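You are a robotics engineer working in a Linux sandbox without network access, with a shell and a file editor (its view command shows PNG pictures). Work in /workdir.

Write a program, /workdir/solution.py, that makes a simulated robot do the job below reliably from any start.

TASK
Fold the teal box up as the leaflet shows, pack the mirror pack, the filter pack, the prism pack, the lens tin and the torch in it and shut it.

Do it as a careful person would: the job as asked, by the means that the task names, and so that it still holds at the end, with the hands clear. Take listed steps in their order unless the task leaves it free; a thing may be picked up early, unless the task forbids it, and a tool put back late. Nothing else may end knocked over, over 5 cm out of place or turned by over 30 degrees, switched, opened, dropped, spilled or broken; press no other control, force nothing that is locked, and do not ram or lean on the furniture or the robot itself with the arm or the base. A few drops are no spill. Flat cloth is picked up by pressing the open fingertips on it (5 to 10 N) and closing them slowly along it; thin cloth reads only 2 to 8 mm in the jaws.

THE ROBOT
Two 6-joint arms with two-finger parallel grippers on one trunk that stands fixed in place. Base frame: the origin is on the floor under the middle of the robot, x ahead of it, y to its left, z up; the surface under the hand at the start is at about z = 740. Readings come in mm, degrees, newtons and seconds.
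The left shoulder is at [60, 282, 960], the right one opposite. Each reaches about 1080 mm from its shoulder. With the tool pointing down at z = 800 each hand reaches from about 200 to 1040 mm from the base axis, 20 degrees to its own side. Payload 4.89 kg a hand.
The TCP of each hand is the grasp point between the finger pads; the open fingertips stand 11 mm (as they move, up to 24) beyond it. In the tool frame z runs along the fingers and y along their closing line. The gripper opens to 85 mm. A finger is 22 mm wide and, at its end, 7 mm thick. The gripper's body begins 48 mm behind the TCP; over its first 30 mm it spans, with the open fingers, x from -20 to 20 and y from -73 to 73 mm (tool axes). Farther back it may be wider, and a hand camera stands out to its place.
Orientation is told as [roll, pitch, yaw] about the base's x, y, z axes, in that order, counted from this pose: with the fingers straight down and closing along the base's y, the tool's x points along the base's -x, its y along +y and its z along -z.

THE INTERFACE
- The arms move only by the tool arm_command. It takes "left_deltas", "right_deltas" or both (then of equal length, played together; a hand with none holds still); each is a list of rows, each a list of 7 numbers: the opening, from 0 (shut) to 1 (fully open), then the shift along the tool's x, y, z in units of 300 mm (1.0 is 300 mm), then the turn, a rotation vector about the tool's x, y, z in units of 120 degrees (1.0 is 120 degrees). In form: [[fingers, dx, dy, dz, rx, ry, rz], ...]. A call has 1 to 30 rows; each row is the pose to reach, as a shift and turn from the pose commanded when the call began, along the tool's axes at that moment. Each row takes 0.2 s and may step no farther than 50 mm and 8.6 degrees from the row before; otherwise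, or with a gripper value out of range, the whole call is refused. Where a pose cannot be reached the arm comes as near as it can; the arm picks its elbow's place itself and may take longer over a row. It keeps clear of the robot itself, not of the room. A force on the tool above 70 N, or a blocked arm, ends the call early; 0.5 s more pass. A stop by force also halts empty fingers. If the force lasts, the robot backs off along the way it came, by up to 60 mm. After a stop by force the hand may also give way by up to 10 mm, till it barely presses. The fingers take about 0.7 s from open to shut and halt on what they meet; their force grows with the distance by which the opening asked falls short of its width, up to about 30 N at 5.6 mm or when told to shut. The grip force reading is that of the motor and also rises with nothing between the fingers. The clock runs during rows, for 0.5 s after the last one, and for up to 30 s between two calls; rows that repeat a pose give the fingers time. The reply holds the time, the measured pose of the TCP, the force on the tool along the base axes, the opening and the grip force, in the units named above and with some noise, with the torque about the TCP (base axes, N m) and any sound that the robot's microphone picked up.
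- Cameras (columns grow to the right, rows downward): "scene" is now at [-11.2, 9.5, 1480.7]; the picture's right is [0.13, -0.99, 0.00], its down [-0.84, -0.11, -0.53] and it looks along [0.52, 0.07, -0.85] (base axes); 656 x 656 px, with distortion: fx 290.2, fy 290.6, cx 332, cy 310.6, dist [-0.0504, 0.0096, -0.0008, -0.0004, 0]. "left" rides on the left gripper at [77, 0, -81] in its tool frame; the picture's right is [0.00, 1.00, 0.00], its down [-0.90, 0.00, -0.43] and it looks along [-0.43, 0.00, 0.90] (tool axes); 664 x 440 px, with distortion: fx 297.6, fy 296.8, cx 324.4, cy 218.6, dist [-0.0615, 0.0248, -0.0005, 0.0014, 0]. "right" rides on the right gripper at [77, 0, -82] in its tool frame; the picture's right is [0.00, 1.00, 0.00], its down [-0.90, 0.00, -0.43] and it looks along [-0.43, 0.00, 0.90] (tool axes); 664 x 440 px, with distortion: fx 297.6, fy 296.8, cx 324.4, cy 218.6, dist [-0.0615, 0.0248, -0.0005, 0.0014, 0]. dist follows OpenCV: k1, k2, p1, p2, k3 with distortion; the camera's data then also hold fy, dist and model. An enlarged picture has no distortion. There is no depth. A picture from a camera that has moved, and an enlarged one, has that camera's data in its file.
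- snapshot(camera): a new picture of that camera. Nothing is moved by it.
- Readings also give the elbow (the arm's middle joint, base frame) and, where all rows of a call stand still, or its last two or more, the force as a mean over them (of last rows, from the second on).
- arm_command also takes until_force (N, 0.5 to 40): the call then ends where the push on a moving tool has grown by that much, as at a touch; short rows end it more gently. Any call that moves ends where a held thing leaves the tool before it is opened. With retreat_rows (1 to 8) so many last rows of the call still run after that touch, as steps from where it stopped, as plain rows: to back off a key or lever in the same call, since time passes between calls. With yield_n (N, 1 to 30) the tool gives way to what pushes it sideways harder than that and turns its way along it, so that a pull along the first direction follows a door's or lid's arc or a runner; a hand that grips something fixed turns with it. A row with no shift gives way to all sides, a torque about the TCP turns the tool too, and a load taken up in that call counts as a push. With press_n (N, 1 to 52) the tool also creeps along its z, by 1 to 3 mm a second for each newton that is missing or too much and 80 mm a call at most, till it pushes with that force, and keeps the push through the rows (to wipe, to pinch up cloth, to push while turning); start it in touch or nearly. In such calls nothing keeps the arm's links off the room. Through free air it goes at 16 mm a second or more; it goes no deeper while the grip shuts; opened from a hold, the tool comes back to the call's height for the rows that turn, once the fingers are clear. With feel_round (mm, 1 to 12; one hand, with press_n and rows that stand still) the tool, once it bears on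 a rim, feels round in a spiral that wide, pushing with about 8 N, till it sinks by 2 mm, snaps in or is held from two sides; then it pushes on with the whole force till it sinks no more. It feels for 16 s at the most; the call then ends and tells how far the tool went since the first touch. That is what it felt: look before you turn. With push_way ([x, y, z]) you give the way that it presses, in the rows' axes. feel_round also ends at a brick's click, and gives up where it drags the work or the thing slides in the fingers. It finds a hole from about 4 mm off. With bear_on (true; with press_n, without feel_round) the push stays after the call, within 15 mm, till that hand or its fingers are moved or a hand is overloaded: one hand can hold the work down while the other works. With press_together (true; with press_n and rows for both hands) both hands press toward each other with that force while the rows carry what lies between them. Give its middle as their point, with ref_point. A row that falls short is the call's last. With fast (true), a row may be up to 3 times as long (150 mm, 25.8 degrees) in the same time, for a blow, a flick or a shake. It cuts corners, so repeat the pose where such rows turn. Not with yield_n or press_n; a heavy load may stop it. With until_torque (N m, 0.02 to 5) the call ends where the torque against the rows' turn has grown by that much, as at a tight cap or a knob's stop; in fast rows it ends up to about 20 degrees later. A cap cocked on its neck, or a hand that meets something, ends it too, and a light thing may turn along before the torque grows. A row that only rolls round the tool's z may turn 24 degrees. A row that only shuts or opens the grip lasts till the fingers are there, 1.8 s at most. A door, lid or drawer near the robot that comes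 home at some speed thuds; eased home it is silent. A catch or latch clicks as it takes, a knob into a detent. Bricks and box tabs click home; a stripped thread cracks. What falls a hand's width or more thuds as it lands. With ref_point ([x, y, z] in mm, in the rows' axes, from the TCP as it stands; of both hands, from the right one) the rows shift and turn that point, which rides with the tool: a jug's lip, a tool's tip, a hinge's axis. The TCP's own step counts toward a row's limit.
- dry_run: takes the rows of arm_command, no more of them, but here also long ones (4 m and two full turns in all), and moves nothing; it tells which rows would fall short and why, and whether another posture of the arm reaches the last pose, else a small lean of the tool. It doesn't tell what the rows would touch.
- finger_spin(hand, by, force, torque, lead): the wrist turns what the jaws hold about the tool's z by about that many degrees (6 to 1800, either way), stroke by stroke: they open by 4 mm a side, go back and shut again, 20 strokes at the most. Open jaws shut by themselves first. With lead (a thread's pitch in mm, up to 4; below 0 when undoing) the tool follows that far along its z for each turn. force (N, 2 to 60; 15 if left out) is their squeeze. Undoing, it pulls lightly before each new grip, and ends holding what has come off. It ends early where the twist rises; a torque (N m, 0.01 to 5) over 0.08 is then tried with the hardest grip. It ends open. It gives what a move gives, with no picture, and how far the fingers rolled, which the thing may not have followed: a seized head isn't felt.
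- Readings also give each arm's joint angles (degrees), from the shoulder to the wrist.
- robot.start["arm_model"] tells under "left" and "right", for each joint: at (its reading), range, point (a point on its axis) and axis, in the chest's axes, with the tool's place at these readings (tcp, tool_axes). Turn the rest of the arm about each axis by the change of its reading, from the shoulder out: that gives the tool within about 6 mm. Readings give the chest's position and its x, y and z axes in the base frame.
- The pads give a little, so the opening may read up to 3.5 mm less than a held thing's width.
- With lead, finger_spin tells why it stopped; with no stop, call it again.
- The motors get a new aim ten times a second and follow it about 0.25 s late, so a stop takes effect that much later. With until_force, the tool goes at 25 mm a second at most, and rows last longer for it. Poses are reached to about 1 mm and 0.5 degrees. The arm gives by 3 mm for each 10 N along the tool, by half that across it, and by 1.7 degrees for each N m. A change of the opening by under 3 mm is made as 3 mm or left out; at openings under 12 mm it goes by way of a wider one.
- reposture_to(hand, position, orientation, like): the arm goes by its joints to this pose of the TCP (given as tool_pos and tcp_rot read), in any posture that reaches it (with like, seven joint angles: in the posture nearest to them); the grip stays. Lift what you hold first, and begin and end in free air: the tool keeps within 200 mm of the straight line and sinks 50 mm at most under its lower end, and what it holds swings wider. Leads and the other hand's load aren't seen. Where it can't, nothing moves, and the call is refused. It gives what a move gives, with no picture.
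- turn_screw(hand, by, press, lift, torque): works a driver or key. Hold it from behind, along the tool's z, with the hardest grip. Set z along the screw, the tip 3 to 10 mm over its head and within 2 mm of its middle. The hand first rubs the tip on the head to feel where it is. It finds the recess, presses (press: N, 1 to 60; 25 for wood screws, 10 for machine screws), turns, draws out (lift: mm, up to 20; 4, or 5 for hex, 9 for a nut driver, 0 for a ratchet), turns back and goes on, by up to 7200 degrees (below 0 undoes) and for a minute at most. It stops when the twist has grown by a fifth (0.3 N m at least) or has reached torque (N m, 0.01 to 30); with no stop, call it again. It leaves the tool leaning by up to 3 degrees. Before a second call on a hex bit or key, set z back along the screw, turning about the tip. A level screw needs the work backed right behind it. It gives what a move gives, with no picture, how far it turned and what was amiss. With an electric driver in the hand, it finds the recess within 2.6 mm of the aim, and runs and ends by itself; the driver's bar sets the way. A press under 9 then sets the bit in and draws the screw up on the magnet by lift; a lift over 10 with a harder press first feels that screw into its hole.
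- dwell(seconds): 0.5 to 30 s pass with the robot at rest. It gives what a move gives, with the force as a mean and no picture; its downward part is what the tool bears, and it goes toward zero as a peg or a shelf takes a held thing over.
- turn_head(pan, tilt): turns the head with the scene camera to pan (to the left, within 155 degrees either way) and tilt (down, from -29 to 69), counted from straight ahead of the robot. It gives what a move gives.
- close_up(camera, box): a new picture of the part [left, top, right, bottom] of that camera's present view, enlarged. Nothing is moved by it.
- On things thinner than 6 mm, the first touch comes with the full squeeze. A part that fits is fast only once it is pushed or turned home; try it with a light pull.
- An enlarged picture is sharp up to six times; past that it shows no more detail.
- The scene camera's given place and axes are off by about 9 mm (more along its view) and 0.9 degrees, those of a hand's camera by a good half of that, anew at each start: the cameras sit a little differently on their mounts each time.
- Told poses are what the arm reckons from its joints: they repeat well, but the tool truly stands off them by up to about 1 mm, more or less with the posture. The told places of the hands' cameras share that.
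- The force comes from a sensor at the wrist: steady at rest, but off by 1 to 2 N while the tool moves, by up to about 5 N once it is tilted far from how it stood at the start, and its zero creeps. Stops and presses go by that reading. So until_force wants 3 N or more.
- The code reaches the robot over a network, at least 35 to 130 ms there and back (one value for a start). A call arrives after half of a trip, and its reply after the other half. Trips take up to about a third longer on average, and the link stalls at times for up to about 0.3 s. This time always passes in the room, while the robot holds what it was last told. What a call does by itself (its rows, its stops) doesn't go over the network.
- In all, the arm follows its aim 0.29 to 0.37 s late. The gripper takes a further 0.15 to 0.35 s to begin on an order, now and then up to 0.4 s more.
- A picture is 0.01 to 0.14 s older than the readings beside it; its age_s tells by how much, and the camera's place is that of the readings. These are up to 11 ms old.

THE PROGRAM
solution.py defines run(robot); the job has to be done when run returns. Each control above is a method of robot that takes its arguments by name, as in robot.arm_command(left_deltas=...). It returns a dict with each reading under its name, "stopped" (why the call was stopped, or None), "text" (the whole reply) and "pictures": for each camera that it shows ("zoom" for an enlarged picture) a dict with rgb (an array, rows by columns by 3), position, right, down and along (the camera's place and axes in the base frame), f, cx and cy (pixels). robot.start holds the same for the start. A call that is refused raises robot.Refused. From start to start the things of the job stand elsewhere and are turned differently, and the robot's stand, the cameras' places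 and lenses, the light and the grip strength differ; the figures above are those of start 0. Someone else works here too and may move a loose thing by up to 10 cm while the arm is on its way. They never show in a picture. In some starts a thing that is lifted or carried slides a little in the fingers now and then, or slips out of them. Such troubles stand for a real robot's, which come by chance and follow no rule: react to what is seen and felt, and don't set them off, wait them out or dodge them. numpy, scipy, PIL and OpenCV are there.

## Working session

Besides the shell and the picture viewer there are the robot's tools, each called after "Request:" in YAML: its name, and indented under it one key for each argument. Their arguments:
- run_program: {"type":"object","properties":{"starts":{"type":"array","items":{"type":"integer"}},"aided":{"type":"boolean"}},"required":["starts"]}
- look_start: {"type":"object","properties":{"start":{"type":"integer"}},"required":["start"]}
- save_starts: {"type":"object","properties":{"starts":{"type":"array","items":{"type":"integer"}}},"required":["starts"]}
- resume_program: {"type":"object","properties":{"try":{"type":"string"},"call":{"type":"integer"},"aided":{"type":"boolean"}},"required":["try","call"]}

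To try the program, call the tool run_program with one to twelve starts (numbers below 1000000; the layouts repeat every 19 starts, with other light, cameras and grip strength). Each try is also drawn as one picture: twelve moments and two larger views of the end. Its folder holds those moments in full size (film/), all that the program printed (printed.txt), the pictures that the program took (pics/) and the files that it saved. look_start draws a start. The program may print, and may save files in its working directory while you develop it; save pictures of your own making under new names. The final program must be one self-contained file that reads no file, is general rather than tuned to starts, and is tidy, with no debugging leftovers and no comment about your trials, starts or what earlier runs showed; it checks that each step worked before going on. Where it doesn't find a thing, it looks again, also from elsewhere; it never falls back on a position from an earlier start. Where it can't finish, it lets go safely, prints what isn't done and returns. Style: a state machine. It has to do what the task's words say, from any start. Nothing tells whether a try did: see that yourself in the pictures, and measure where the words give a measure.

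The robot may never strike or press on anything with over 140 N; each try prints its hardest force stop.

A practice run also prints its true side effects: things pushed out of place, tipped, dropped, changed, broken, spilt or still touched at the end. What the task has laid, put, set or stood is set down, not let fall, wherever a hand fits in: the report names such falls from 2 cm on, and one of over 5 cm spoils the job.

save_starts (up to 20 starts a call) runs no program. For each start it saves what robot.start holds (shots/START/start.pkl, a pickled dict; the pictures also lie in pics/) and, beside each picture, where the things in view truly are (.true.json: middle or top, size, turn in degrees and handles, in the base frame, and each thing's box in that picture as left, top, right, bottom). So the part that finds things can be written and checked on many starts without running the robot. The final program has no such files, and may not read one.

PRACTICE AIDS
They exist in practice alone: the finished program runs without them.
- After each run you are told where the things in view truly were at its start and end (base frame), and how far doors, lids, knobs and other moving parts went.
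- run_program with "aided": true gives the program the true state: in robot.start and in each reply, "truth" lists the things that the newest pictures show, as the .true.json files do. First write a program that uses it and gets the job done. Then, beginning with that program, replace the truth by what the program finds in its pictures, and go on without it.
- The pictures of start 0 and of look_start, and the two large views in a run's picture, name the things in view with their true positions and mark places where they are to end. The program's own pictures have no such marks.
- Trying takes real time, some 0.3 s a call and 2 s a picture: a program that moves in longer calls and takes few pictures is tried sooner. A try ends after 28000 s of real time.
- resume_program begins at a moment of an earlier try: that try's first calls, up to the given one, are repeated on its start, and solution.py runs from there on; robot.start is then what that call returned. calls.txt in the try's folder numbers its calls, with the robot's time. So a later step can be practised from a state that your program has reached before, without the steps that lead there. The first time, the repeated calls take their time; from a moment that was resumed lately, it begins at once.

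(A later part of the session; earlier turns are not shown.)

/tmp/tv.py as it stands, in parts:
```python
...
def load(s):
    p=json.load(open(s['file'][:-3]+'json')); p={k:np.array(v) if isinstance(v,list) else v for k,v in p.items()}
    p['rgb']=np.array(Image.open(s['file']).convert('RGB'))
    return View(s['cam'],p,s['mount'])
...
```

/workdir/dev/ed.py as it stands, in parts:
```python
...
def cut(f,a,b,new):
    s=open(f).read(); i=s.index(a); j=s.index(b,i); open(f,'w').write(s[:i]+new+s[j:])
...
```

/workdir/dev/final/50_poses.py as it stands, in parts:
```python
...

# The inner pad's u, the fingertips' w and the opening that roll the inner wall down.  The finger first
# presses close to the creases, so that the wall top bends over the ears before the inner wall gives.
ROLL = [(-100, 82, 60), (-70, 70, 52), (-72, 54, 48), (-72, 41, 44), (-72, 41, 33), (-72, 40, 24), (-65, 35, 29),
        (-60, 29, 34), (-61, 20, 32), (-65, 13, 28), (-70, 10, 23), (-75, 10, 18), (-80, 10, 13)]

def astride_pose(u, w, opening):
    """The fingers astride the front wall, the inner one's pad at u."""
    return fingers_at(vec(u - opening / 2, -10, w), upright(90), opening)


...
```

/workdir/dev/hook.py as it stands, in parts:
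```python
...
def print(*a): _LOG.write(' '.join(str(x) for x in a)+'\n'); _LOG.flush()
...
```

```bash
cd /workdir && sed -n 360,700p dev/final/60_job.py; cat dev/ed.py dev/build.py dev/hook.py
```

```text
        self.go("right", astride_pose(-85.5, 9, 5), step=2)
        self.arms.grip("right", 34.0)
        self.arms.rise("right", TABLE + 85)
        if not shut:
            raise Trouble("the inner wall doesn't go home")
        self.box = self.box.changed({f"{side} {part}": 89 for side in HANDS for part in ("side", "front ear")})

    def hold_for_lid(self, hover):
        self.hold_down("right", holding_pose(-28, -30, -105, 25), 35, hover)

    def hold_under_lid(self):
        height = self.headroom() - TABLE + 10
        self.hold_for_lid(Pose(vec(140, 60, max(height, 200)), upright(-90), OPEN))

    def lift_lid(self):
        """Bend the lid up off the table, so that its wings can be pinched."""
        self.expected = {"back wall": 0, "lid": 23, "flap": 1}
        self.hold_for_lid(LID_CREASE.pose((LID_CREASE.length - 30, 170)))
        crease, radius = self.pry_up("left", LID_CREASE, self.box["lid"], 7)
        angles = (3, 6, 9, 12, 16, 20, 25, 30, 35, 40, 46, 52, 58, 62)
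        self.go("left", *(crease.under(a, radius, 6 + max(0, a - 25) / 2) for a in angles), step=15, rest=1)
        self.arms.wait(SETTING_TIME)
        self.go("left", *(crease.under(angle, crease.length, 22) for angle in (55, 45, 35, 25)),
                crease.pose((crease.length + 12, 75)), crease.pose((crease.length + 12, 150)), step=25)

    def pinch(self, pose):
        """Close the left hand on a panel of the lid."""
        self.travel("left", backed(pose, 55))
        self.go("left", backed(pose, 35))
        if self.arms.touch("left", self.placed(pose), 6.0):
            raise Trouble("a finger has met the panel's edge")
        if not 1.5 < self.arms.grip("left", 0.0) < 6:
            raise Trouble("the panel is not in the fingers")

    def unpinch(self):
        self.arms.grip("left", 30.0)
        self.arms.move({"left": [backed(self.arms.pose["left"], 75)]})

    def raise_back_wall(self):
        """Swing the back wall upright by the lid's left wing."""
        wall, lid = self.box["back wall"], self.box["lid"]
        self.expected = {"back wall": 41, "lid": lid + 3, "left wing": 14}
        self.hold_under_lid()
        self.pinch(wing_pinch("left", wall, lid, 15, 44.0, 45))
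        self.go("left", *(wing_pinch("left", angle, lid, 15, 0.0, 45) for angle in np.linspace(wall, 90, 14)), rest=1)
        self.arms.wait(SETTING_TIME)
        self.go("left", *(wing_pinch("left", angle, lid + 4, 15, 0.0, 45) for angle in range(80, 39, -10)))
        self.unpinch()

    def flat_wings(self):
        return [side for side in HANDS if self.box[f"{side} wing"] < 58]

    def fold_wing(self):
        side = self.flat_wings()[0]
        wall, lid, start = self.box["back wall"], self.box["lid"], self.box[f"{side} wing"]
        slant = 45 if side == "left" else 50
        self.expected = {"back wall": wall, "lid": lid, f"{side} wing": 70}
        self.hold_under_lid()
        self.pinch(wing_pinch(side, wall, lid, start, 50.0, slant))
        self.go("left", *(wing_pinch(side, wall, lid, a, 0.0, slant) for a in np.linspace(start, 128, 9)), rest=1)
        self.arms.wait(3)
        self.go("left", *(wing_pinch(side, wall, lid, a, 0.0, slant) for a in (110, 90, 70)))
        self.unpinch()

    def fold_flap(self):
        """Roll the flap inward; the lid is let down meanwhile, to keep the wrist in its range."""
        wall, lid, start = self.box["back wall"], self.box["lid"], self.box["flap"]
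        self.expected = {"back wall": 34, "lid": 24, "flap": 73}

        def rolled(angle, lowered):
            return flap_pinch(wall + (25 - wall) * lowered, lid + (12.5 - lid) * lowered, angle, 0.0)

        self.hold_under_lid()
        self.pinch(flap_pinch(wall, lid, start, 50.0))
        self.go("left", *(rolled(start + (125 - start) * part, part) for part in np.linspace(0, 1, 8)), rest=1)
        self.arms.wait(SETTING_TIME)
        self.go("left", rolled(110, 0.88), rolled(90, 0.7), rolled(74, 0.3))
        self.unpinch()

    # ------------------------------------------------------------------------ packing

    def unpacked(self):
        return [name for name in GOODS if name not in self.packed]

    def search_good(self, name):
        """Look for a good from one lookout after another; a sighting that proved wrong shifts their order."""
        for x, y in np.roll(LOOKOUTS, -self.wrong_sightings[name], 0):
            view = self.view_from("right", vec(x, y, TABLE + 280), 0)
            sighting = find_good(view, GOODS[name], vec(x + 20, y, TRAY), 280)
            if sighting:
                return sighting._replace(middle=resting_point(view, sighting))
        raise Trouble(f"the {name} is not in sight")

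    def look_closely(self, name, near, hover):
        """Find a good under a hovering pose; where glare hides it, look from beside that pose and come back."""
        for shift in ((0, 0, 0), (0, 70, 30), (0, -70, 30), (-60, 0, 30)):
            self.arms.travel("right", shifted(hover, shift), hover.tip[2] + shift[2])
            sighting = find_good(self.view("right"), GOODS[name], near, 25)
            if sighting:
                if any(shift):
                    self.arms.travel("right", hover, hover.tip[2])
                return sighting
        self.wrong_sightings[name] += 1
        raise Trouble(f"the {name} is not where it was")

    def take(self, name, sighting, by_its_ends):
        """Pick a good up after a last look from right over it; returns how it lay."""
        for _ in range(4):
            good, aimed = sighting.good, sighting
            heading = self.box["heading"] if aimed.heading is None else aimed.heading
            span = good.length if by_its_ends else good.width
            yaw = 10 + wrap(heading + 90 * by_its_ends - 10, 180)
            grasp = fingers_at(aimed.middle + (good.height - 12) * Z, upright(yaw), span)._replace(opening=span + 16)
            sighting = self.look_closely(name, aimed.middle, shifted(grasp, 55 * Z))
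            turned = 0 if sighting.heading is None else wrap(sighting.heading - heading, 180)
            if np.linalg.norm(sighting.middle - aimed.middle) < 2.5 and abs(turned) < 3 and sighting.good == good:
                break
        self.misses[name] += 1
        if self.arms.touch("right", shifted(grasp, sighting.middle - aimed.middle)):
            raise Trouble(f"the fingers don't get round the {name}")
        if self.arms.grip("right", 0.0) < LEAST_WIDTH:
            raise Trouble(f"the {name} is not in the fingers")
        self.misses[name] = 0
        return sighting

    def carry(self, pose):
        self.arms.move({"right": [pose]}, step=25, swing=6, rest=1)
        if self.arms.opening("right") < LEAST_WIDTH:
            raise Trouble("a good has slipped out of the fingers")

    def set_down(self, pose):
        """Lower a good till it stands, and open the fingers."""
        self.arms.touch("right", shifted(pose, -7 * Z))
        self.arms.grip("right", self.arms.opening("right") + 7)

    def pack_good(self):
        """Carry the next good low over the table, lift it over the wall and set it down on its spot.

        One that the fingers didn't get round is taken by its ends and first laid on the free table.
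        """
        name = self.unpacked()[0]
        by_its_ends = self.misses[name] % 2 == 1
        self.park("left")
        sighting = self.astray.get(name) or self.search_good(name)
        if self.is_on_spot(sighting):
            self.packed.add(name)
            return
        foot, _, good = self.take(name, sighting, by_its_ends)
        grasp = self.arms.pose["right"]
        hold = grasp.tip[2] - foot[2]
        low, high = TABLE + hold + 35, TABLE + hold + 60
        from_outside = self.box.to_box(foot)[1] < -HALF_WIDTH
        self.carry(at_height(grasp, low if from_outside else high))
        if by_its_ends:
            free = self.placed(Pose(vec(0, -155, hold), upright(90), 0.0))
            self.carry(at_height(free, self.arms.pose["right"].tip[2]))
            self.set_down(free)
            return
        if from_outside:
            self.carry(at_height(self.placed(Pose(vec(good.spot[0], -135, 0), upright(0), 0.0)), low))
        spot = self.aim_at_spot(good, hold)
        self.carry(at_height(self.arms.pose["right"], high))
        self.carry(at_height(spot, high))
        self.set_down(spot)

    def aim_at_spot(self, good, hold):
        """The pose that puts a good on its spot, by how the box stands and how the good sits in the fingers."""
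        self.confirm("right")
        pose = self.arms.pose["right"]
        foot = pose.tip - hold * Z
        held = find_good(self.view("right"), good, foot, 15) or Sighting(foot, None, good)
        askew = 0 if held.heading is None else np.clip(wrap(held.heading - wrist_yaw("right", pose), 180), -12, 12)
        slid = np.clip((held.middle - foot) @ pose.axes[:, 0], -12, 12)
        spot = self.placed(Pose(vec(*good.spot, CARD + hold), upright(-askew), 0.0))
        return shifted(spot, -slid * spot.axes[:, 0])

    # ------------------------------------------------------------------------ shutting

    def lid_angle(self):
        return self.box["back wall"] + self.box["lid"]

    def flap_is_in(self):
        return self.lid_angle() > (165 if self.flap_went_down else 169)

    def is_shut(self):
        return self.lid_angle() > 175 and self.box["flap"] > 45

    def guide_wings_in(self):
        """Bring the lid over with a hand on each corner, pressing the wings in so that they enter the box."""
        def corner(side, wall, lid, wing):
            slant = np.interp(wall + lid, (48, 66, 86, 104, 118, 128, 136), (68, 60, 45, 30, 15, 5, 0))
            return wing_corner(side, wall, lid, wing, slant, np.interp(wall + lid, (48, 104), (100, 120)))

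        wall, lid = min(self.box["back wall"] - 2, 60), min(self.box["lid"] - 8, 44)
        self.expected = {"back wall": 88, "lid": 64, "left wing": 88, "right wing": 88}
        self.travel("left", shifted(corner("left", wall, lid, 40), 65 * Y))
        self.go("left", corner("left", wall, lid, 58), step=20)
        stages = [stage for stage in ((40, 26), (50, 36), (60, 44)) if sum(stage) >= wall + lid]
        self.go("left", *(corner("left", *stage, 58) for stage in stages), step=15, rest=1)
        self.travel("right", shifted(corner("right", 58, 42, 40), -45 * Y), 200)
        self.go("right", corner("right", 60, 44, 58), step=20, rest=1)
        try:
            for stage in ((62, 45), (70, 48), (76, 52), (80, 56), (83, 60), (85, 65), (86, 70)):
                self.go_both([corner(side, *stage, 94) for side in HANDS], step=7, rest=1)
                if max(np.linalg.norm(self.arms.force(hand)) for hand in HANDS) > 20:
                    raise Trouble("a wing has caught on a side")
            self.go_both([corner(side, 86, 74, 86) for side in HANDS], step=6, rest=1)
        finally:
            self.arms.move({hand: [backed(self.arms.pose[hand], 50)] for hand in HANDS}, step=20)

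    def tuck_flap(self):
        """With the left hand behind the box, bend the flap inward and lower it behind the front wall."""
        lid = self.lid_angle() - 90
        level = np.clip(lid, 68, 77)
        self.expected = {"back wall": 89, "lid": 81, "flap": 94}
        self.travel("left", back_stop_pose(120, 110))
        self.go("left", back_stop_pose(115, 36))
        self.go("left", back_stop_pose(HALF_LENGTH + 0.4, 36), step=5, rest=1)
        way = [flap_corner(89, lid - 3, 55)]
        self.travel("right", backed(way[0], 45), 180)
        self.go("right", way[0], step=15, rest=1)
        unloaded = self.arms.force("right")
        for stage in ((level, 80), (level, 95), (level, 108), (level / 2 + 39, 106), (78, 106), (80.5, 106)):
            way.append(flap_corner(90, *stage))
            self.go("right", way[-1], step=6, rest=1)
            if np.linalg.norm(self.arms.force("right") - unloaded) > 11:
                self.go("right", *reversed(way), step=6)
                raise Trouble("the flap has caught on the front wall")
        self.flap_went_down = True
        self.go("right", flap_corner(90, 80.5, 88), step=6, rest=1)
        self.arms.move({"right": [backed(self.arms.pose["right"], 45)]}, step=20)
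        self.go("left", back_stop_pose(112, 40), step=5)

    def press_lid(self):
        self.expected = {"back wall": 88, "lid": 92, "flap": 88}
        press = Pose(vec(-65, 0, 54), upright(90, 20, -100), 0.0)
        self.park("left")
        self.travel("right", shifted(press, 45 * Z), 110)
        self.arms.touch("right", self.placed(press), 14.0)
        self.arms.wait(2)
        self.arms.rise("right", TABLE + 110)


# ---------------------------------------------------------------------------- the state machine

class State(Enum):
    FIND_BLANK = "finding the blank"
    FIRST_SIDE = "raising the first side"
    SECOND_SIDE = "raising the second side"
    EARS = "folding the ears in"
    FRONT_WALL = "raising the front wall"
    ROLL = "rolling the front wall in and locking its tabs"
    LID = "lifting the lid"
    BACK_WALL = "raising the back wall"
    WINGS = "folding the wings"
    FLAP = "folding the flap"
    PACK = "packing the goods"
    WINGS_IN = "guiding the wings into the box"
    FLAP_IN = "tucking the flap in"
    SHUT = "pressing the lid shut"


def folding_place(job):
    return FOLDING_PLACE


def packing_place(job):
    return PACKING_PLACE


# What a state does, how often it may do so, where the box has to stand for it and how to tell that it is done.
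Rule = namedtuple("Rule", "action attempts place is_done")
RULES = {
    State.FIND_BLANK: Rule(Job.find_blank, 4, None, lambda job: bool(job.table_views)),
    State.FIRST_SIDE: Rule(Job.raise_first_side, 6, None, lambda job: len(job.flat_sides()) < 2),
    State.SECOND_SIDE: Rule(Job.raise_second_side, 8, Job.second_side_place, lambda job: not job.flat_sides()),
    State.EARS: Rule(Job.fold_ears, 8, folding_place, lambda job: not job.open_ears()),
    State.FRONT_WALL: Rule(Job.raise_front_wall, 6, folding_place, lambda job: job.box["front wall"] > 30),
    State.ROLL: Rule(Job.roll_front_wall, 5, folding_place, Job.front_is_locked),
    State.LID: Rule(Job.lift_lid, 8, packing_place, lambda job: job.lid_angle() > 14),
    State.BACK_WALL: Rule(Job.raise_back_wall, 5, packing_place, lambda job: job.box["back wall"] > 26),
    State.WINGS: Rule(Job.fold_wing, 7, packing_place, lambda job: not job.flat_wings()),
    State.FLAP: Rule(Job.fold_flap, 5, packing_place, lambda job: job.box["flap"] > 58),
    State.PACK: Rule(Job.pack_good, 20, packing_place, lambda job: not job.unpacked()),
    State.WINGS_IN: Rule(Job.guide_wings_in, 4, packing_place, lambda job: job.lid_angle() > 138),
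    State.FLAP_IN: Rule(Job.tuck_flap, 5, None, Job.flap_is_in),
    State.SHUT: Rule(Job.press_lid, 3, None, Job.is_shut),
}


def attempt(job, action, *arguments):
    """Run an action; where it goes wrong, say why and free the hands."""
    try:
        action(job, *arguments)
        return True
    except (Trouble, job.robot.Refused) as trouble:
        print(f"{action.__name__}: {trouble}")
    try:
        job.let_go()
    except (Trouble, job.robot.Refused) as trouble:
        print(f"let_go: {trouble}")
    return False


def step(job, state):
    """Do a state's action once, or first bring the box to its place; then look at what came of it."""
    rule = RULES[state]
    if rule.place and not job.is_at(rule.place(job)):
        attempt(job, Job.slide_box, rule.place(job))
    else:
        attempt(job, rule.action)
    return state is State.FIND_BLANK or any(attempt(job, Job.inspect) for _ in range(2))


def run(robot):
    job, attempts = Job(robot), Counter()
    pending = list(State)
    while pending:
        state = pending[0]
        if RULES[state].is_done(job):
            pending.pop(0)
            continue
        attempts[state] += 1
        if attempts[state] > RULES[state].attempts or not step(job, state):
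            break
    for hand in HANDS if job.box else ():
        attempt(job, Job.park, hand)
    if pending:
        print("Not done: " + "; ".join(state.value for state in pending) + ".")
    else:
        print("The box is packed and shut.")
def sub(f,a,b,n=1):
    s=open(f).read(); assert s.count(a)>=1,(f,a[:60]); open(f,'w').write(s.replace(a,b,n))
def cut(f,a,b,new):
    s=open(f).read(); i=s.index(a); j=s.index(b,i); open(f,'w').write(s[:i]+new+s[j:])
HD,MO,V,G,A,P,J=(f'/workdir/dev/final/{n}.py' for n in '00_head 10_model 20_vision 30_goods 40_arms 50_poses 60_job'.split()); H='/workdir/dev/hook.py'
"""build.py final | dev [override] | resume RUN CALL STATE [override]"""
import sys,glob,pickle,numpy as np,py_compile
src=''.join(open(f).read() for f in sorted(glob.glob('/workdir/dev/final/[0-9]*.py')))
if sys.argv[1]!='final':
    R=None
    if sys.argv[1]=='resume':
        D=pickle.load(open(glob.glob(f'/workdir/runs/{sys.argv[2]}')[0]+'/data.pkl','rb')); d=[d for d in D if d['call']==int(sys.argv[3])][0]
        R=dict(only='only' in sys.argv,call=d['call'],state=sys.argv[4],box={k:float(v) for k,v in {**d['after'],**{k:v for k,v in d['truth'].items() if abs(v-d['after'][k])>3}}.items()},mounts={h:[float(x) for x in m] for h,m in d['mounts'].items()},packed=list(d['packed']))
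    src+=open('/workdir/dev/hook.py').read().replace('__OVERRIDE__',str('override' in sys.argv)).replace('__RESUME__',repr(R))
open('/workdir/solution.py','w').write(src); py_compile.compile('/workdir/solution.py',doraise=True); print(len(src.splitlines()),'lines')

# ================= DEV HOOK (not part of the final program) =================
import builtins, pickle, time, traceback
_LOG=open('log.txt','w')
def print(*a): _LOG.write(' '.join(str(x) for x in a)+'\n'); _LOG.flush()
OVERRIDE=__OVERRIDE__; VERBOSE=True; RESUME=__RESUME__
_KEYS=('t:','left_','right_','chest','head pan','left joints allow','right joints allow')
_REN={'left lid wing':'left wing','right lid wing':'right wing','lid flap':'flap'}
_AB=lambda n:''.join(w[0] for w in n.split()) if ' ' in n else n
_fm=lambda v:','.join(f'{x:.1f}' for x in v)
class _Spy:
    def __init__(s,r): s._r=r; s.start=r.start; s.Refused=r.Refused; s.n=RESUME['call'] if RESUME else 0; s.T={}; s.things={}; s.job=None; s.t=0; s.take(r.start)
    def take(s,r):
        s.t=r.get('t',s.t); s.fresh={}
        for t in r.get('truth') or []:
            n=t['name']; s.things[n]=t
            if n=='teal box': s.T.update(x=t['centre'][0],y=t['centre'][1],heading=wrap(t['yaw']+90))
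            elif 'now' in t: k=_REN.get(n[9:],n[9:]); s.T[k]=s.fresh[k]=t['now']
    def __getattr__(s,name):
        def call(**kw):
            r=getattr(s._r,name)(**kw); s.n+=1; s.take(r)
            for p in r.get('pictures',{}).values(): p['n']=s.n
            x=' / '.join(l for l in r['text'].split('\n') if l.strip() and not l.startswith(_KEYS))
            if name in('arm_command','dwell') and s.job and s.job.box:
                b=s.job.box; o=f'    #{s.n} {s.t:.0f}s'
                for h in HANDS:
                    F=vec(*r[h+'_wrist_force'])
                    if h+'_deltas' in kw or np.linalg.norm(F)>3:
                        R=Rotation.from_euler('xyz',r[h+'_tcp_rot'],degrees=True).as_matrix()@DOWN
                        o+=f" {h[0].upper() if h+'_deltas' in kw else h[0]} {_fm(b.to_box(r[h+'_tool_pos']+TIP*R[:,2]))} F {_fm(F@b.axes)} g{r[h+'_opening']:.0f}/{r[h+'_finger_force']:.0f} |"
                o+=' '+' '.join(f'{_AB(k)}={s.fresh[k]:.0f}' for k in s.job.expected if k in s.fresh)
                o+=f" @{s.T.get('x',0):.0f},{s.T.get('y',0):.0f}"
                print(o+(' !! '+x[:130] if x else ''))
            elif name=='dry_run': print(f'    #{s.n} dry_run',x[:300])
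            return r
        return call
_DATA=[]
def _pack(views): return [(v.camera,{k:x for k,x in v.picture.items() if k!='rgb'}) for v in views]
def _truth(job): return Box({**job.box,**job.robot.T})
def _diff(job,keys):
    T=job.robot.T
    return ' '.join(f"{_AB(k)}={job.box[k]:.1f}"+(f"({job.box[k]-T[k]:+.1f})" if k in T else '') for k in keys)
_seen=[]
_view=Job.view
def view(job,camera):
    v=_view(job,camera); _seen.append(v); return v
Job.view=view
def _record(job,kind,before,expected):
    _DATA.append(dict(kind=kind,before=dict(before or {}),expected=expected,after=dict(job.box or {}),truth=dict(job.robot.T),things=dict(job.robot.things),views=_pack(_seen),mounts=dict(job.mounts),call=job.robot.n,
        packed=set(job.packed),poses={h:tuple(p) for h,p in job.arms.pose.items()}))
    pickle.dump(_DATA,open('data.pkl','wb'))
def _wrap(name):
    f=getattr(Job,name)
    def g(job,*a):
        before,expected=job.box,dict(job.expected); _seen.clear(); t0=time.process_time()
        try: return f(job,*a)
        except Trouble as e:
            if not (OVERRIDE and job.robot.T and name in('inspect','confirm')): raise
            print('  OVERRIDDEN',e); job.box=_truth(job) if name=='inspect' else job.box; job.expected={} if name=='inspect' else job.expected
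        finally:
            _record(job,name,before,expected)
            if job.box:
                T=job.robot.T; off=[k for k in job.box if k in T and abs(job.box[k]-T[k])>(2 if k in PLACE else 6 if k in('front wall','wall top','inner wall') or 'ear' in k else 4)]
                keys=PLACE+[k for k in HINGES if k in expected and name=='inspect' or k in off and name=='inspect']
                print(f'  {name.upper()} #{job.robot.n} {job.robot.t:.0f}s cpu{time.process_time()-t0:.1f}',_diff(job,keys),'agree',_fm([100*agreement([v],job.box).mean() for v in _seen if v.camera!='scene']),
                      'OFF '+','.join(map(_AB,off)) if off and name=='inspect' else '',sorted(k[:4] for k in job.packed) if job.packed and name=='inspect' else '',list(job.astray) or '')
                if name=='find_blank': print('  mounts',{h:_fm(m) for h,m in job.mounts.items()})
                if OVERRIDE and name=='inspect': job.box=job.box.changed({k:T[k] for k in off})
    g.__name__=name; setattr(Job,name,g)
for _n in ('inspect','confirm','find_blank'): _wrap(_n)
RULES[State.FIND_BLANK]=RULES[State.FIND_BLANK]._replace(action=Job.find_blank)
_find_good=find_good; _JOB=[]
def find_good(view,good,near,reach):
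    r=_find_good(view,good,near,reach); n=[k for k in GOODS if GOODS[k].spot==good.spot][0]; t=_JOB[0].robot.things.get(n) if _JOB else None
    if reach!=75 or r and np.abs(r.middle-near).max()<80: print(('    # ' if reach==75 else '')+f"  GOOD {n} pic{view.picture.get('n')} reach {reach}:",r and (_fm(r.middle),r.heading and round(float(r.heading),1),'' if r.good==GOODS[n] else 'SIDE'),'truth',t and (t['centre'],t['yaw']))
    return r
_attempt=attempt
def attempt(job,action,*a):
    if action.__name__!='inspect': print(f'== {action.__name__} {a or ""} #{job.robot.n} {job.robot.t:.0f}s')
    return _attempt(job,action,*a)
_init=Job.__init__
def init(job,robot):
    _init(job,robot); robot.job=job; _JOB.append(job)
    if RESUME:
        job.box=Box(RESUME['box']); job.mounts={h:np.array(m) for h,m in RESUME['mounts'].items()}; job.packed=set(RESUME['packed'])
        job.table_views=[job.view('left')]
        for st in [s for s in State if s.name!=RESUME['state']] if RESUME['only'] else list(State)[:[s.name for s in State].index(RESUME['state'])]: RULES[st]=RULES[st]._replace(is_done=lambda job:True)
Job.__init__=init
_run=run
def run(robot):
    try: _run(_Spy(robot))
    except Exception: print(traceback.format_exc())
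    L=open('log.txt').read().splitlines()
    builtins.print(' '.join(l.split()[1] for l in L if l.startswith('== '))[:0],L[-1][:200])
```

```bash
cd /workdir && python3 - <<'E'
exec(open('dev/ed.py').read())
cut(P,"# The inner pad's u, the fingertips' w","\n\n\ndef astride_pose","""# The inner pad's u, the fingertips' w and the opening that roll the inner wall down.
ROLL = [(-100, 82, 60), (-63, 71, 55), (-55, 55, 55), (-54.5, 42.4, 55), (-55.5, 40, 44), (-59.6, 32.5, 35),
        (-61, 20, 32), (-65, 13, 28), (-70, 10, 23), (-75, 10, 18), (-80, 10, 13)]""")
E
sed -n '/== raise_second/,/== roll_front/p' runs/049_start103/log.txt | cut -c1-190 | head -130; cat dev/t_roll.py
```

```text
== raise_second_side  #61 128s
    #62 131s L -0.8,30.3,66.1 F 0.7,0.4,-0.1 g0/20 | rs=0 rbe=0 @511,305
    #63 134s R 0.3,-152.4,116.8 F -0.3,-0.2,0.5 g85/0 | rs=0 rfe=0 rbe=0 @511,305
    #64 138s L -0.3,31.0,6.3 F 0.9,0.6,0.1 g0/23 | rs=0 rbe=0 @511,305 !! stopped in row 17 (left hand): the force on the tool changed by as much as was asked; the commanded pose now lies on
    #65 139s L -0.2,30.9,5.6 F -5.0,-2.0,28.2 g0/23 | rs=0 rfe=0 @511,305
  CONFIRM #66 139s cpu0.1 x=510.7(-0.3) y=303.3(-1.7) heading=-0.5(-0.5) agree 84.0   
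    #67 140s l -0.1,30.9,5.6 F -5.1,-2.1,29.5 g0/23 | R -0.2,-152.3,-0.8 F -0.7,-0.4,-0.3 g85/0 | rs=0 rfe=0 rbe=0 @511,305
    #68 142s l -0.0,30.9,5.6 F -5.2,-2.2,29.5 g0/23 | R -0.8,-152.2,-13.1 F 0.1,0.0,0.2 g85/0 | rs=0 rfe=0 rbe=0 @511,305 !! stopped in row 5 (right hand): the force on the tool changed by a
    #69 143s l -0.0,30.9,5.6 F -5.1,-2.2,29.2 g0/23 | R 0.1,-153.9,-12.8 F 0.1,-1.2,0.0 g85/0 | rs=0 rfe=0 rbe=0 @511,305
    #70 145s l 0.1,31.0,5.6 F -4.8,-2.0,29.1 g0/23 | R 0.4,-147.4,-13.2 F -0.2,-6.3,1.7 g85/0 | rs=0 rfe=0 rbe=0 @511,305
    #71 147s l 0.1,31.2,5.6 F -4.7,-0.9,28.8 g0/23 | R 0.8,-146.5,-13.4 F -0.4,-11.7,2.8 g86/2 | rs=0 rfe=0 rbe=0 @511,305
    #72 148s l 0.3,31.4,5.7 F -4.4,-0.0,28.9 g0/23 | R 1.7,-145.9,-10.9 F 0.6,-7.9,-0.7 g85/0 | rs=6 rfe=0 rbe=0 @512,305
    #73 151s l 0.5,31.9,5.6 F -3.5,0.8,30.6 g0/23 | R 0.4,-146.4,-10.8 F -0.4,-9.3,1.4 g85/1 | rs=6 rfe=0 rbe=0 @512,306
    #74 154s l 0.7,32.2,5.6 F -3.1,1.5,30.5 g0/23 | R 0.4,-142.1,-13.4 F 1.1,-11.2,2.1 g85/0 | rs=6 rfe=0 rbe=0 @512,306
    #75 157s l 0.9,32.9,5.6 F -2.5,4.1,30.1 g0/22 | R 0.4,-110.2,18.4 F 0.8,-6.3,3.3 g86/1 | rs=71 rfe=0 rbe=0 @512,307
    #76 160s l 1.0,32.9,5.6 F -2.3,3.9,29.8 g0/23 | R 0.8,-64.1,12.5 F -2.1,-7.2,8.2 g86/1 | rs=142 rfe=-14 rbe=-14 @512,307
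    #77 171s l 1.1,33.1,5.5 F -1.9,4.3,29.8 g0/24 | r 0.6,-63.5,11.5 F -1.3,-6.3,6.3 g85/2 | rs=144 rfe=-21 rbe=-21 @512,307
    #78 175s l 1.2,33.0,5.6 F -1.9,3.7,29.8 g0/23 | R 0.1,-127.7,76.4 F 0.3,-0.6,-0.4 g85/0 | rs=85 rfe=-9 rbe=-9 @512,307
    #79 176s l 1.2,32.9,5.6 F -1.6,3.5,29.4 g0/23 | R -0.2,-128.0,129.7 F 0.3,0.2,-0.4 g85/0 | rs=85 rfe=-9 rbe=-9 @512,307
    #80 179s l 1.2,32.9,5.6 F -2.0,3.9,29.9 g0/23 | R -67.0,-364.6,189.0 F -0.4,0.6,0.0 g85/0 | rs=85 rfe=-9 rbe=-9 @512,307
    #81 181s L -0.5,29.5,228.8 F 0.3,0.7,-0.5 g0/20 | rs=85 rfe=-9 rbe=-9 @512,307
    #82 183s L 79.5,24.6,239.8 F -0.4,0.5,0.0 g85/0 | rs=85 rbe=-9 @512,307
    #84 187s L -79.4,-0.0,239.8 F -0.1,0.4,-0.2 g85/0 | rs=85 rfe=-9 rbe=-9 @512,307
  INSPECT #85 187s cpu0.2 x=512.0(-0.0) y=305.5(-1.5) heading=-0.4(-0.4) rs=85.5(+0.2) rfe=-9.5(-0.8) rbe=-11.0(-2.3) agree 91.8,92.1   
== slide_box ((515.0, 288.0),) #85 187s
    #86 189s L 40.0,87.7,77.4 F -0.2,0.7,0.1 g32/0 |  @512,307
  CONFIRM #87 189s cpu0.1 x=512.0(-0.0) y=305.5(-1.5) heading=-0.4(-0.4) agree 86.7   
    #88 190s L 40.3,87.4,57.7 F -0.3,0.5,0.0 g32/0 |  @512,307
    #89 193s L 40.6,87.3,18.2 F -0.3,0.7,0.1 g32/0 |  @512,307
    #90 194s L 40.7,87.3,18.1 F -0.2,0.6,-0.1 g3/27 |  @512,306
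    #91 198s L 40.3,87.2,18.1 F -0.4,0.7,0.7 g3/28 |  @514,289
    #92 199s L 40.3,87.2,18.1 F -0.3,0.6,-0.2 g32/0 |  @514,289
    #93 200s R -74.4,-350.5,188.7 F 0.1,0.8,0.3 g85/0 |  @514,289
    #94 203s L 40.1,86.8,239.5 F 0.0,0.8,-0.5 g32/0 |  @514,289
    #95 206s L 79.0,25.2,239.3 F -0.5,0.8,-0.1 g85/0 |  @514,289
    #97 210s L -79.5,-0.3,239.7 F 0.1,0.5,0.1 g85/0 |  @514,289
  INSPECT #98 210s cpu0.2 x=514.1(+0.1) y=287.3(-1.7) heading=-0.4(-0.4) agree 89.0,91.8   
== fold_ears  #98 210s
    #99 214s L -0.1,29.8,66.2 F 0.4,0.6,-0.2 g0/26 | rs=85 rfe=-9 rbe=-9 @514,289
    #100 216s R -0.1,-130.1,169.0 F 0.3,0.1,0.1 g85/0 | rs=85 rfe=-9 rbe=-9 @514,289
    #101 220s L 0.5,30.1,6.4 F 0.8,0.8,0.8 g0/23 | rs=85 rfe=-9 rbe=-9 @514,289 !! stopped in row 17 (left hand): the force on the tool changed by as much as was asked; the commanded pose no
    #102 221s L 0.5,29.7,5.6 F -4.0,-1.0,24.9 g0/23 | rs=85 rfe=-9 rbe=-9 @514,289
  CONFIRM #103 221s cpu0.1 x=514.1(+0.1) y=287.3(-1.7) heading=-0.4(-0.4) agree 78.9   
    #104 226s l 0.6,29.9,5.6 F -4.0,-1.1,25.5 g0/24 | R -112.1,-124.1,14.4 F -0.2,-1.1,0.4 g0/25 | rs=85 rfe=-9 @514,289
    #105 227s l 0.6,29.8,5.6 F -4.0,-1.1,25.2 g0/23 | R -112.0,-124.1,14.7 F -0.2,-1.1,0.3 g0/25 | rs=85 rfe=-9 @514,289
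    #106 232s l 0.7,29.9,5.6 F -3.7,-0.9,25.4 g0/23 | R -70.0,-46.5,15.1 F -0.7,-0.2,0.4 g0/25 | rs=87 rfe=131 @514,289
    #107 233s l 0.8,29.9,5.6 F -3.4,-0.9,24.7 g0/23 | R -65.6,-49.2,15.2 F 0.1,0.2,-0.3 g0/23 | rs=85 rfe=137 @514,289
    #108 244s l 0.9,30.0,5.6 F -2.6,-0.8,24.6 g0/23 | rs=85 rfe=137 @514,289
    #109 246s l 1.0,30.0,5.6 F -2.6,-0.4,24.6 g0/24 | R -122.7,-58.3,14.8 F 0.5,0.4,-0.4 g0/26 | rs=84 rfe=81 @514,289
    #110 247s l 1.0,30.0,5.6 F -2.8,-0.8,25.0 g0/23 | R -123.1,-58.7,74.9 F 0.5,-0.1,-0.6 g0/25 | rs=84 rfe=81 @515,289
    #111 250s l 1.0,30.0,5.6 F -2.6,-0.5,24.7 g0/23 | R 112.1,-124.4,15.0 F -0.7,-0.6,-0.5 g0/25 | rs=84 rfe=81 rbe=-9 @515,289
    #112 255s l 1.3,30.1,5.8 F -2.5,-0.6,24.4 g0/23 | R 66.9,-49.2,15.6 F 1.3,-0.3,-0.7 g0/26 | rs=85 rfe=81 rbe=138 @515,289
    #113 256s l 1.3,30.1,5.8 F -2.3,-0.5,24.8 g0/23 | R 61.3,-53.2,15.6 F 1.0,0.7,0.0 g0/26 | rs=82 rfe=81 rbe=146 @515,289
    #114 267s l 1.5,30.2,5.8 F -2.0,-0.2,24.8 g0/23 | rs=82 rfe=81 rbe=147 @515,289
    #115 269s l 1.5,30.2,5.8 F -2.3,-0.2,24.8 g0/23 | R 122.0,-57.9,15.1 F 0.1,0.0,-1.1 g0/25 | rs=81 rbe=87 @515,289
    #116 271s l 1.5,30.2,5.8 F -1.8,-0.4,24.7 g0/23 | R 121.6,-58.0,75.4 F 0.7,-0.4,-0.8 g0/26 | rs=81 rfe=81 rbe=87 @515,289
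    #117 275s l 1.6,30.2,5.8 F -1.7,-0.1,24.4 g0/23 | R -0.1,-170.4,109.5 F 0.6,-0.2,0.0 g0/26 | rs=81 rfe=81 rbe=87 @515,289
    #118 276s l 1.6,30.2,5.8 F -1.7,-0.5,24.5 g0/23 | R -0.1,-170.5,129.6 F 0.9,0.6,-0.2 g0/26 | rs=81 rfe=81 rbe=87 @515,289
    #119 279s l 1.6,30.2,5.8 F -1.6,-0.3,24.0 g0/23 | R -71.7,-351.3,188.3 F 0.3,-0.8,0.2 g85/0 | rs=81 rfe=81 rbe=87 @515,289
    #120 282s L 0.3,29.5,230.9 F 0.3,0.6,-0.7 g0/27 | rs=81 rfe=81 rbe=87 @515,289
    #121 284s L 79.7,24.8,239.6 F -0.0,0.5,-0.3 g85/0 | rs=81 rfe=81 rbe=87 @515,289
    #123 287s L -80.7,0.4,240.0 F 0.2,0.4,-0.3 g85/0 | rs=81 rfe=81 rbe=87 @515,289
  INSPECT #124 287s cpu0.2 x=514.6(-0.4) y=287.4(-1.6) heading=-0.5(-0.5) rs=81.8(+0.4) rfe=81.8(+0.7) rbe=88.8(+1.5) agree 84.3,91.9   
== fold_ears  #124 287s
    #125 291s L 0.0,131.0,170.1 F -0.1,0.2,-0.1 g85/0 | ls=88 lfe=-15 lbe=-15 @515,289
    #126 294s R 0.6,-29.8,65.9 F 0.6,0.2,0.8 g0/27 | ls=88 lfe=-15 lbe=-15 @515,289
    #127 298s R 0.7,-29.6,6.4 F 1.0,0.3,0.9 g0/23 | ls=88 lbe=-15 @515,289 !! stopped in row 17 (right hand): the force on the tool changed by as much as was asked; the commanded pose now li
    #128 299s R 0.7,-29.5,6.0 F -4.4,-4.5,22.9 g0/23 | ls=88 lbe=-15 @515,289
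  CONFIRM #129 299s cpu0.1 x=514.6(-0.4) y=287.4(-1.6) heading=-0.5(-0.5) agree 76.1   
    #130 304s L -113.0,125.9,16.1 F -0.4,0.5,0.3 g0/26 | r 0.9,-29.2,6.0 F -3.9,-4.2,24.8 g0/23 | ls=88 lfe=-15 @515,289
    #131 305s L -113.0,125.9,16.2 F -0.4,0.4,0.4 g0/27 | r 0.9,-29.2,6.0 F -4.3,-4.2,25.1 g0/23 | ls=88 lfe=-15 @515,289
    #132 310s L -71.1,47.7,15.9 F -0.9,0.4,0.4 g0/26 | r 1.1,-29.1,6.0 F -3.8,-3.9,25.0 g0/23 | ls=88 lfe=130 @515,289
    #133 311s L -67.7,50.6,16.1 F -1.4,0.1,-0.1 g0/26 | r 1.1,-29.0,6.0 F -3.8,-3.9,25.0 g0/23 | ls=88 lfe=135 @515,289
    #134 322s r 1.6,-28.9,5.8 F -2.9,-3.1,24.9 g0/23 | ls=87 lfe=135 @515,290
    #135 324s L -123.5,59.5,16.4 F -0.1,0.3,0.1 g0/27 | r 1.7,-28.9,5.8 F -2.8,-3.2,25.0 g0/22 | ls=86 lfe=80 @515,290
    #136 326s L -122.4,59.1,75.5 F -0.4,0.6,-0.1 g0/27 | r 1.7,-28.9,5.8 F -3.1,-2.8,25.4 g0/23 | ls=86 lfe=80 @515,290
    #137 329s L 111.6,125.3,15.1 F -0.2,0.5,0.3 g0/27 | r 1.7,-28.9,5.8 F -2.6,-2.5,25.1 g0/23 | ls=86 lfe=80 lbe=-15 @516,290
    #138 334s L 66.3,49.9,14.7 F -0.1,-0.2,0.1 g0/27 | r 1.8,-28.8,5.8 F -2.4,-2.7,25.0 g0/23 | ls=88 lfe=80 lbe=136 @516,290
    #139 335s L 60.8,53.5,15.0 F 0.3,-0.1,-0.2 g0/27 | r 1.8,-28.8,5.8 F -2.3,-2.5,24.7 g0/23 | ls=87 lfe=80 lbe=143 @516,290
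    #140 346s r 1.9,-28.7,5.8 F -2.0,-2.3,24.8 g0/23 | ls=87 lfe=80 lbe=143 @516,290
    #141 349s L 121.1,58.0,14.3 F -0.5,0.4,-0.3 g0/27 | r 1.9,-28.6,5.8 F -1.9,-2.0,24.8 g0/23 | ls=86 lbe=85 @516,290
    #142 350s L 120.4,58.3,74.9 F -0.2,0.5,-0.2 g0/27 | r 2.0,-28.6,5.8 F -1.9,-2.1,25.4 g0/23 | ls=86 lfe=80 lbe=85 @516,290
    #143 355s L -0.8,170.7,109.9 F -0.2,0.3,-0.2 g0/26 | r 2.0,-28.5,5.8 F -1.6,-2.1,24.9 g0/23 | ls=86 lfe=80 lbe=85 @516,290
    #144 357s L -66.3,283.2,190.1 F -0.0,0.2,-0.3 g85/0 | r 2.0,-28.5,5.8 F -1.6,-2.0,24.6 g0/22 | ls=86 lfe=80 lbe=85 @516,290
    #145 358s R 0.5,-29.7,116.2 F 0.4,-0.1,-0.9 g0/27 | ls=86 lfe=80 lbe=85 @516,290
    #146 361s R -71.4,-351.1,191.2 F 1.1,0.0,-0.3 g85/0 | ls=86 lfe=80 lbe=85 @516,290
    #147 363s L -65.1,282.8,240.0 F -0.4,0.8,-0.3 g85/0 | ls=86 lfe=80 lbe=85 @516,290
    #148 367s L 79.1,25.4,239.6 F -0.3,0.9,0.0 g85/0 | ls=86 lfe=80 lbe=85 @516,290
    #150 371s L -80.3,1.6,240.5 F -0.0,0.4,0.0 g85/0 | ls=86 lfe=80 @516,290
  INSPECT #151 371s cpu0.4 x=515.5(-0.5) y=288.3(-1.7) heading=-0.5(-0.5) ls=87.0(+0.8) lfe=80.3(+0.5) lbe=86.4(+1.2) agree 86.5,88.1   
== raise_front_wall  #151 371s
    #152 375s L 33.5,30.8,67.4 F 0.9,0.7,-0.4 g0/21 | fw=0 wt=0 @516,290
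    #153 378s R -212.6,-0.1,117.6 F 1.0,-0.1,-0.4 g85/0 | fw=0 wt=0 iw=-0 @516,290
    #154 383s L 34.1,31.1,7.3 F 1.3,0.5,0.9 g0/23 | fw=0 wt=0 iw=-0 @516,290 !! stopped in row 17 (left hand): the force on the tool changed by as much as was asked; the commanded pose now l
    #155 384s L 34.1,31.2,6.6 F -5.3,-1.5,28.8 g0/23 | fw=0 wt=0 iw=-0 @516,290
  CONFIRM #156 384s cpu0.1 x=515.5(-0.5) y=288.3(-1.7) heading=-0.5(-0.5) agree 90.5   
    #157 386s l 34.1,31.3,6.6 F -5.3,-1.8,28.6 g0/23 | R -213.4,-0.5,-0.2 F 0.1,-0.2,-0.3 g85/0 | fw=0 wt=0 iw=-0 @516,290
    #158 387s l 34.2,31.3,6.6 F -5.1,-1.6,29.2 g0/23 | R -213.2,-0.5,-13.2 F -0.8,-0.8,0.6 g85/1 | fw=0 wt=0 iw=-0 @516,290 !! stopped in row 5 (right hand): the force on the tool changed by
    #159 388s l 34.2,31.3,6.6 F -5.1,-1.6,29.0 g0/23 | R -214.6,-0.5,-12.6 F 0.2,-0.1,-0.7 g85/0 | fw=0 wt=0 iw=-0 @516,290
    #160 390s l 34.4,31.4,6.6 F -4.2,-1.3,28.5 g0/23 | R -209.0,-0.4,-13.0 F -6.2,-2.6,2.7 g85/2 | fw=-0 wt=0 iw=-0 @516,290
    #161 391s l 34.6,31.4,6.6 F -3.8,-1.2,28.2 g0/23 | R -208.7,-0.6,-12.9 F -6.6,-0.6,2.7 g85/1 | fw=-0 wt=0 iw=-0 @516,290
    #162 393s l 35.0,31.5,6.6 F -3.1,-2.2,30.9 g0/23 | R -207.9,-1.4,-10.8 F -3.2,-1.3,-0.3 g85/0 | fw=2 wt=1 iw=0 @517,290
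    #163 396s l 35.3,31.6,6.6 F -2.4,-2.4,30.6 g0/23 | R -208.3,-0.7,-10.7 F -4.2,2.1,-0.2 g85/1 | fw=2 wt=1 iw=0 @517,290
    #164 398s l 35.4,31.6,6.6 F -1.8,-2.1,30.4 g0/23 | R -204.6,-0.7,-13.3 F -4.7,-1.8,1.4 g85/0 | fw=2 wt=1 iw=0 @517,290
    #165 403s l 35.8,31.7,6.5 F -1.5,-1.6,30.1 g0/23 | R -160.6,-0.7,61.0 F -3.1,0.3,1.0 g85/1 | fw=42 wt=13 iw=12 @517,290
    #166 405s l 35.8,31.8,6.5 F -1.3,-1.4,30.5 g0/23 | R -104.3,-0.1,75.3 F -1.3,-0.5,0.8 g85/0 | fw=83 wt=8 iw=7 @517,290
    #167 409s l 35.9,31.8,6.5 F -0.9,-1.4,29.9 g0/24 | R -59.6,-0.3,41.7 F -4.7,-1.0,9.9 g86/2 | fw=92 wt=42 iw=47 @517,290
    #168 420s l 36.1,31.8,6.5 F 0.1,0.1,29.7 g0/23 | r -59.1,-0.1,41.1 F -2.7,-0.5,8.1 g86/2 | fw=91 wt=48 iw=42 @518,290
    #169 424s l 36.2,31.8,6.5 F -0.4,0.1,29.6 g0/23 | R -167.2,-0.2,106.0 F 0.4,-0.5,-1.5 g85/0 | fw=52 wt=26 iw=23 @518,290
    #170 426s l 36.2,31.8,6.5 F -0.4,-0.2,29.9 g0/23 | R -166.9,-0.7,129.6 F 0.9,0.0,-1.0 g85/0 | fw=52 wt=26 iw=23 @518,290
    #171 429s l 36.2,31.8,6.5 F -0.5,0.3,29.5 g0/23 | R -72.2,-350.9,188.9 F -0.1,-0.0,0.3 g85/0 | fw=52 wt=26 @518,290
    #172 432s L 34.6,30.7,228.4 F 1.1,0.8,-1.0 g0/21 | wt=26 iw=23 @517,290
    #173 434s L 116.8,25.4,240.0 F -0.7,0.4,-0.2 g85/0 | iw=23 @517,290
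    #175 437s L -6.5,0.0,239.9 F -0.2,0.9,-0.3 g85/0 | fw=52 wt=26 iw=23 @517,290
  INSPECT #176 437s cpu0.2 x=517.0(+0.0) y=289.8(-0.2) heading=-0.3(-0.3) fw=46.6(-5.3) wt=33.9(+8.0) iw=20.9(-1.9) ls=87.0(+4.5) agree 87.3,72.1 OFF wt,ls  
== roll_front_wall  #176 437s
import glob,re,sys,pickle
for d in sorted(sum((glob.glob(f'/workdir/runs/{a}_*') for a in sys.argv[1:]),[])):
    L=open(d+'/log.txt').read().split('== ')
    rf=[s for s in L if s.startswith('raise_front_wall')]; ro=[s for s in L if s.startswith('roll_front_wall')]
    if not ro: continue
    tri=lambda s:[tuple(map(int,m)) for m in re.findall(r'fw=(-?\d+) wt=(-?\d+) iw=(-?\d+) @',s)]
    D=[r for r in pickle.load(open(d+'/data.pkl','rb')) if r['kind']=='inspect' and r['expected'].get('front wall')==52]
    T=D[-1]['truth'] if D else {}
    a=max(tri(rf[-1]),key=lambda t:t[1]+t[2]) if rf else None
    seq=[t for t in tri(ro[-1]) if t[0]>70][:9]
    print(d[-12:],'sides',[round(T.get(k,0)) for k in('left side','right side','left front ear','right front ear')],'bend',a,' '.join(f'{t[1]}/{t[2]}' for t in seq),'clicks',sum(l.count('click') for l in ro[-1].splitlines() if 'heard' in l))
```

```bash
cd /workdir && python3 - <<'E'
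import pickle,glob
for r in sorted(glob.glob('runs/049_start*')):
    D=pickle.load(open(r+'/data.pkl','rb'))
    print(r[5:], ' | '.join(f"{d['truth'].get('left side',0):.0f},{d['truth'].get('right side',0):.0f}" for d in D if d['kind']=='inspect')[:130])
E
```

```text
049_start100 87,0 | 87,0 | 87,86 | 87,86 | 87,83 | 86,83 | 84,84 | 90,89 | 90,89 | 90,89 | 90,89 | 90,89 | 89,89 | 89,89 | 89,89 | 89,89 | 89,8
049_start101 0,87 | 0,87 | 88,87 | 88,83 | 86,83 | 83,83 | 90,90 | 90,90 | 90,90 | 90,90 | 90,90 | 90,90 | 90,90 | 90,90 | 90,90 | 90,90 | 90,9
049_start102 0,87 | 0,87 | 87,87 | 87,84 | 85,84 | 83,83 | 90,90 | 90,90 | 90,90 | 90,90 | 90,90 | 90,90 | 90,90 | 90,90 | 90,90 | 90,90 | 90,9
049_start103 88,0 | 88,0 | 88,85 | 88,85 | 88,81 | 86,81 | 82,82 | 88,86 | 88,85 | 88,85 | 86,85 | 86,85 | 86,85 | 86,85 | 86,85 | 86,85 | 86,8
049_start104 87,0 | 87,0 | 87,86 | 87,84 | 85,84 | 84,84 | 90,89 | 90,89 | 90,89 | 90,89 | 90,89 | 90,89 | 90,89 | 90,89 | 90,89 | 90,89 | 90,8
049_start105 87,0 | 87,0 | 87,85 | 87,83 | 86,83 | 84,84 | 90,89 | 90,89 | 90,89 | 89,89 | 89,89 | 89,89 | 89,89 | 89,89 | 89,89 | 89,89 | 89,8
049_start106 87,0 | 87,0 | 86,87 | 87,87 | 86,84 | 85,84 | 83,83 | 90,90 | 90,90 | 90,90 | 90,90 | 89,90 | 89,90 | 89,90 | 89,90 | 89,90 | 89,9
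049_start107 0,87 | 0,87 | 87,87 | 87,85 | 84,84 | 84,84 | 90,90 | 90,90 | 90,90 | 90,89 | 90,89 | 90,89 | 90,89 | 90,89 | 90,89 | 90,89 | 90,8
049_start108 0,87 | 0,87 | 87,87 | 87,85 | 86,85 | 84,84 | 90,90 | 90,90 | 90,90 | 90,90 | 90,90 | 90,90 | 90,90 | 90,90 | 90,90 | 90,90 | 90,9
049_start109 87,0 | 87,0 | 87,87 | 87,87 | 87,84 | 85,84 | 83,83 | 90,90 | 90,90 | 90,90 | 90,90 | 90,90 | 90,90 | 90,90 | 90,90 | 90,90 | 90,9
049_start110 0,87 | 0,87 | 87,86 | 87,83 | 86,83 | 87,87 | 90,90 | 90,90 | 90,90 | 90,90 | 90,90 | 90,90 | 90,90 | 90,90 | 90,90 | 90,90 | 90,9
049_start111 0,86 | 0,87 | 87,86 | 87,84 | 85,84 | 87,87 | 90,90 | 90,90 | 90,90 | 90,90 | 90,90 | 90,90 | 90,90 | 90,90 | 90,90 | 90,90 | 90,9
```

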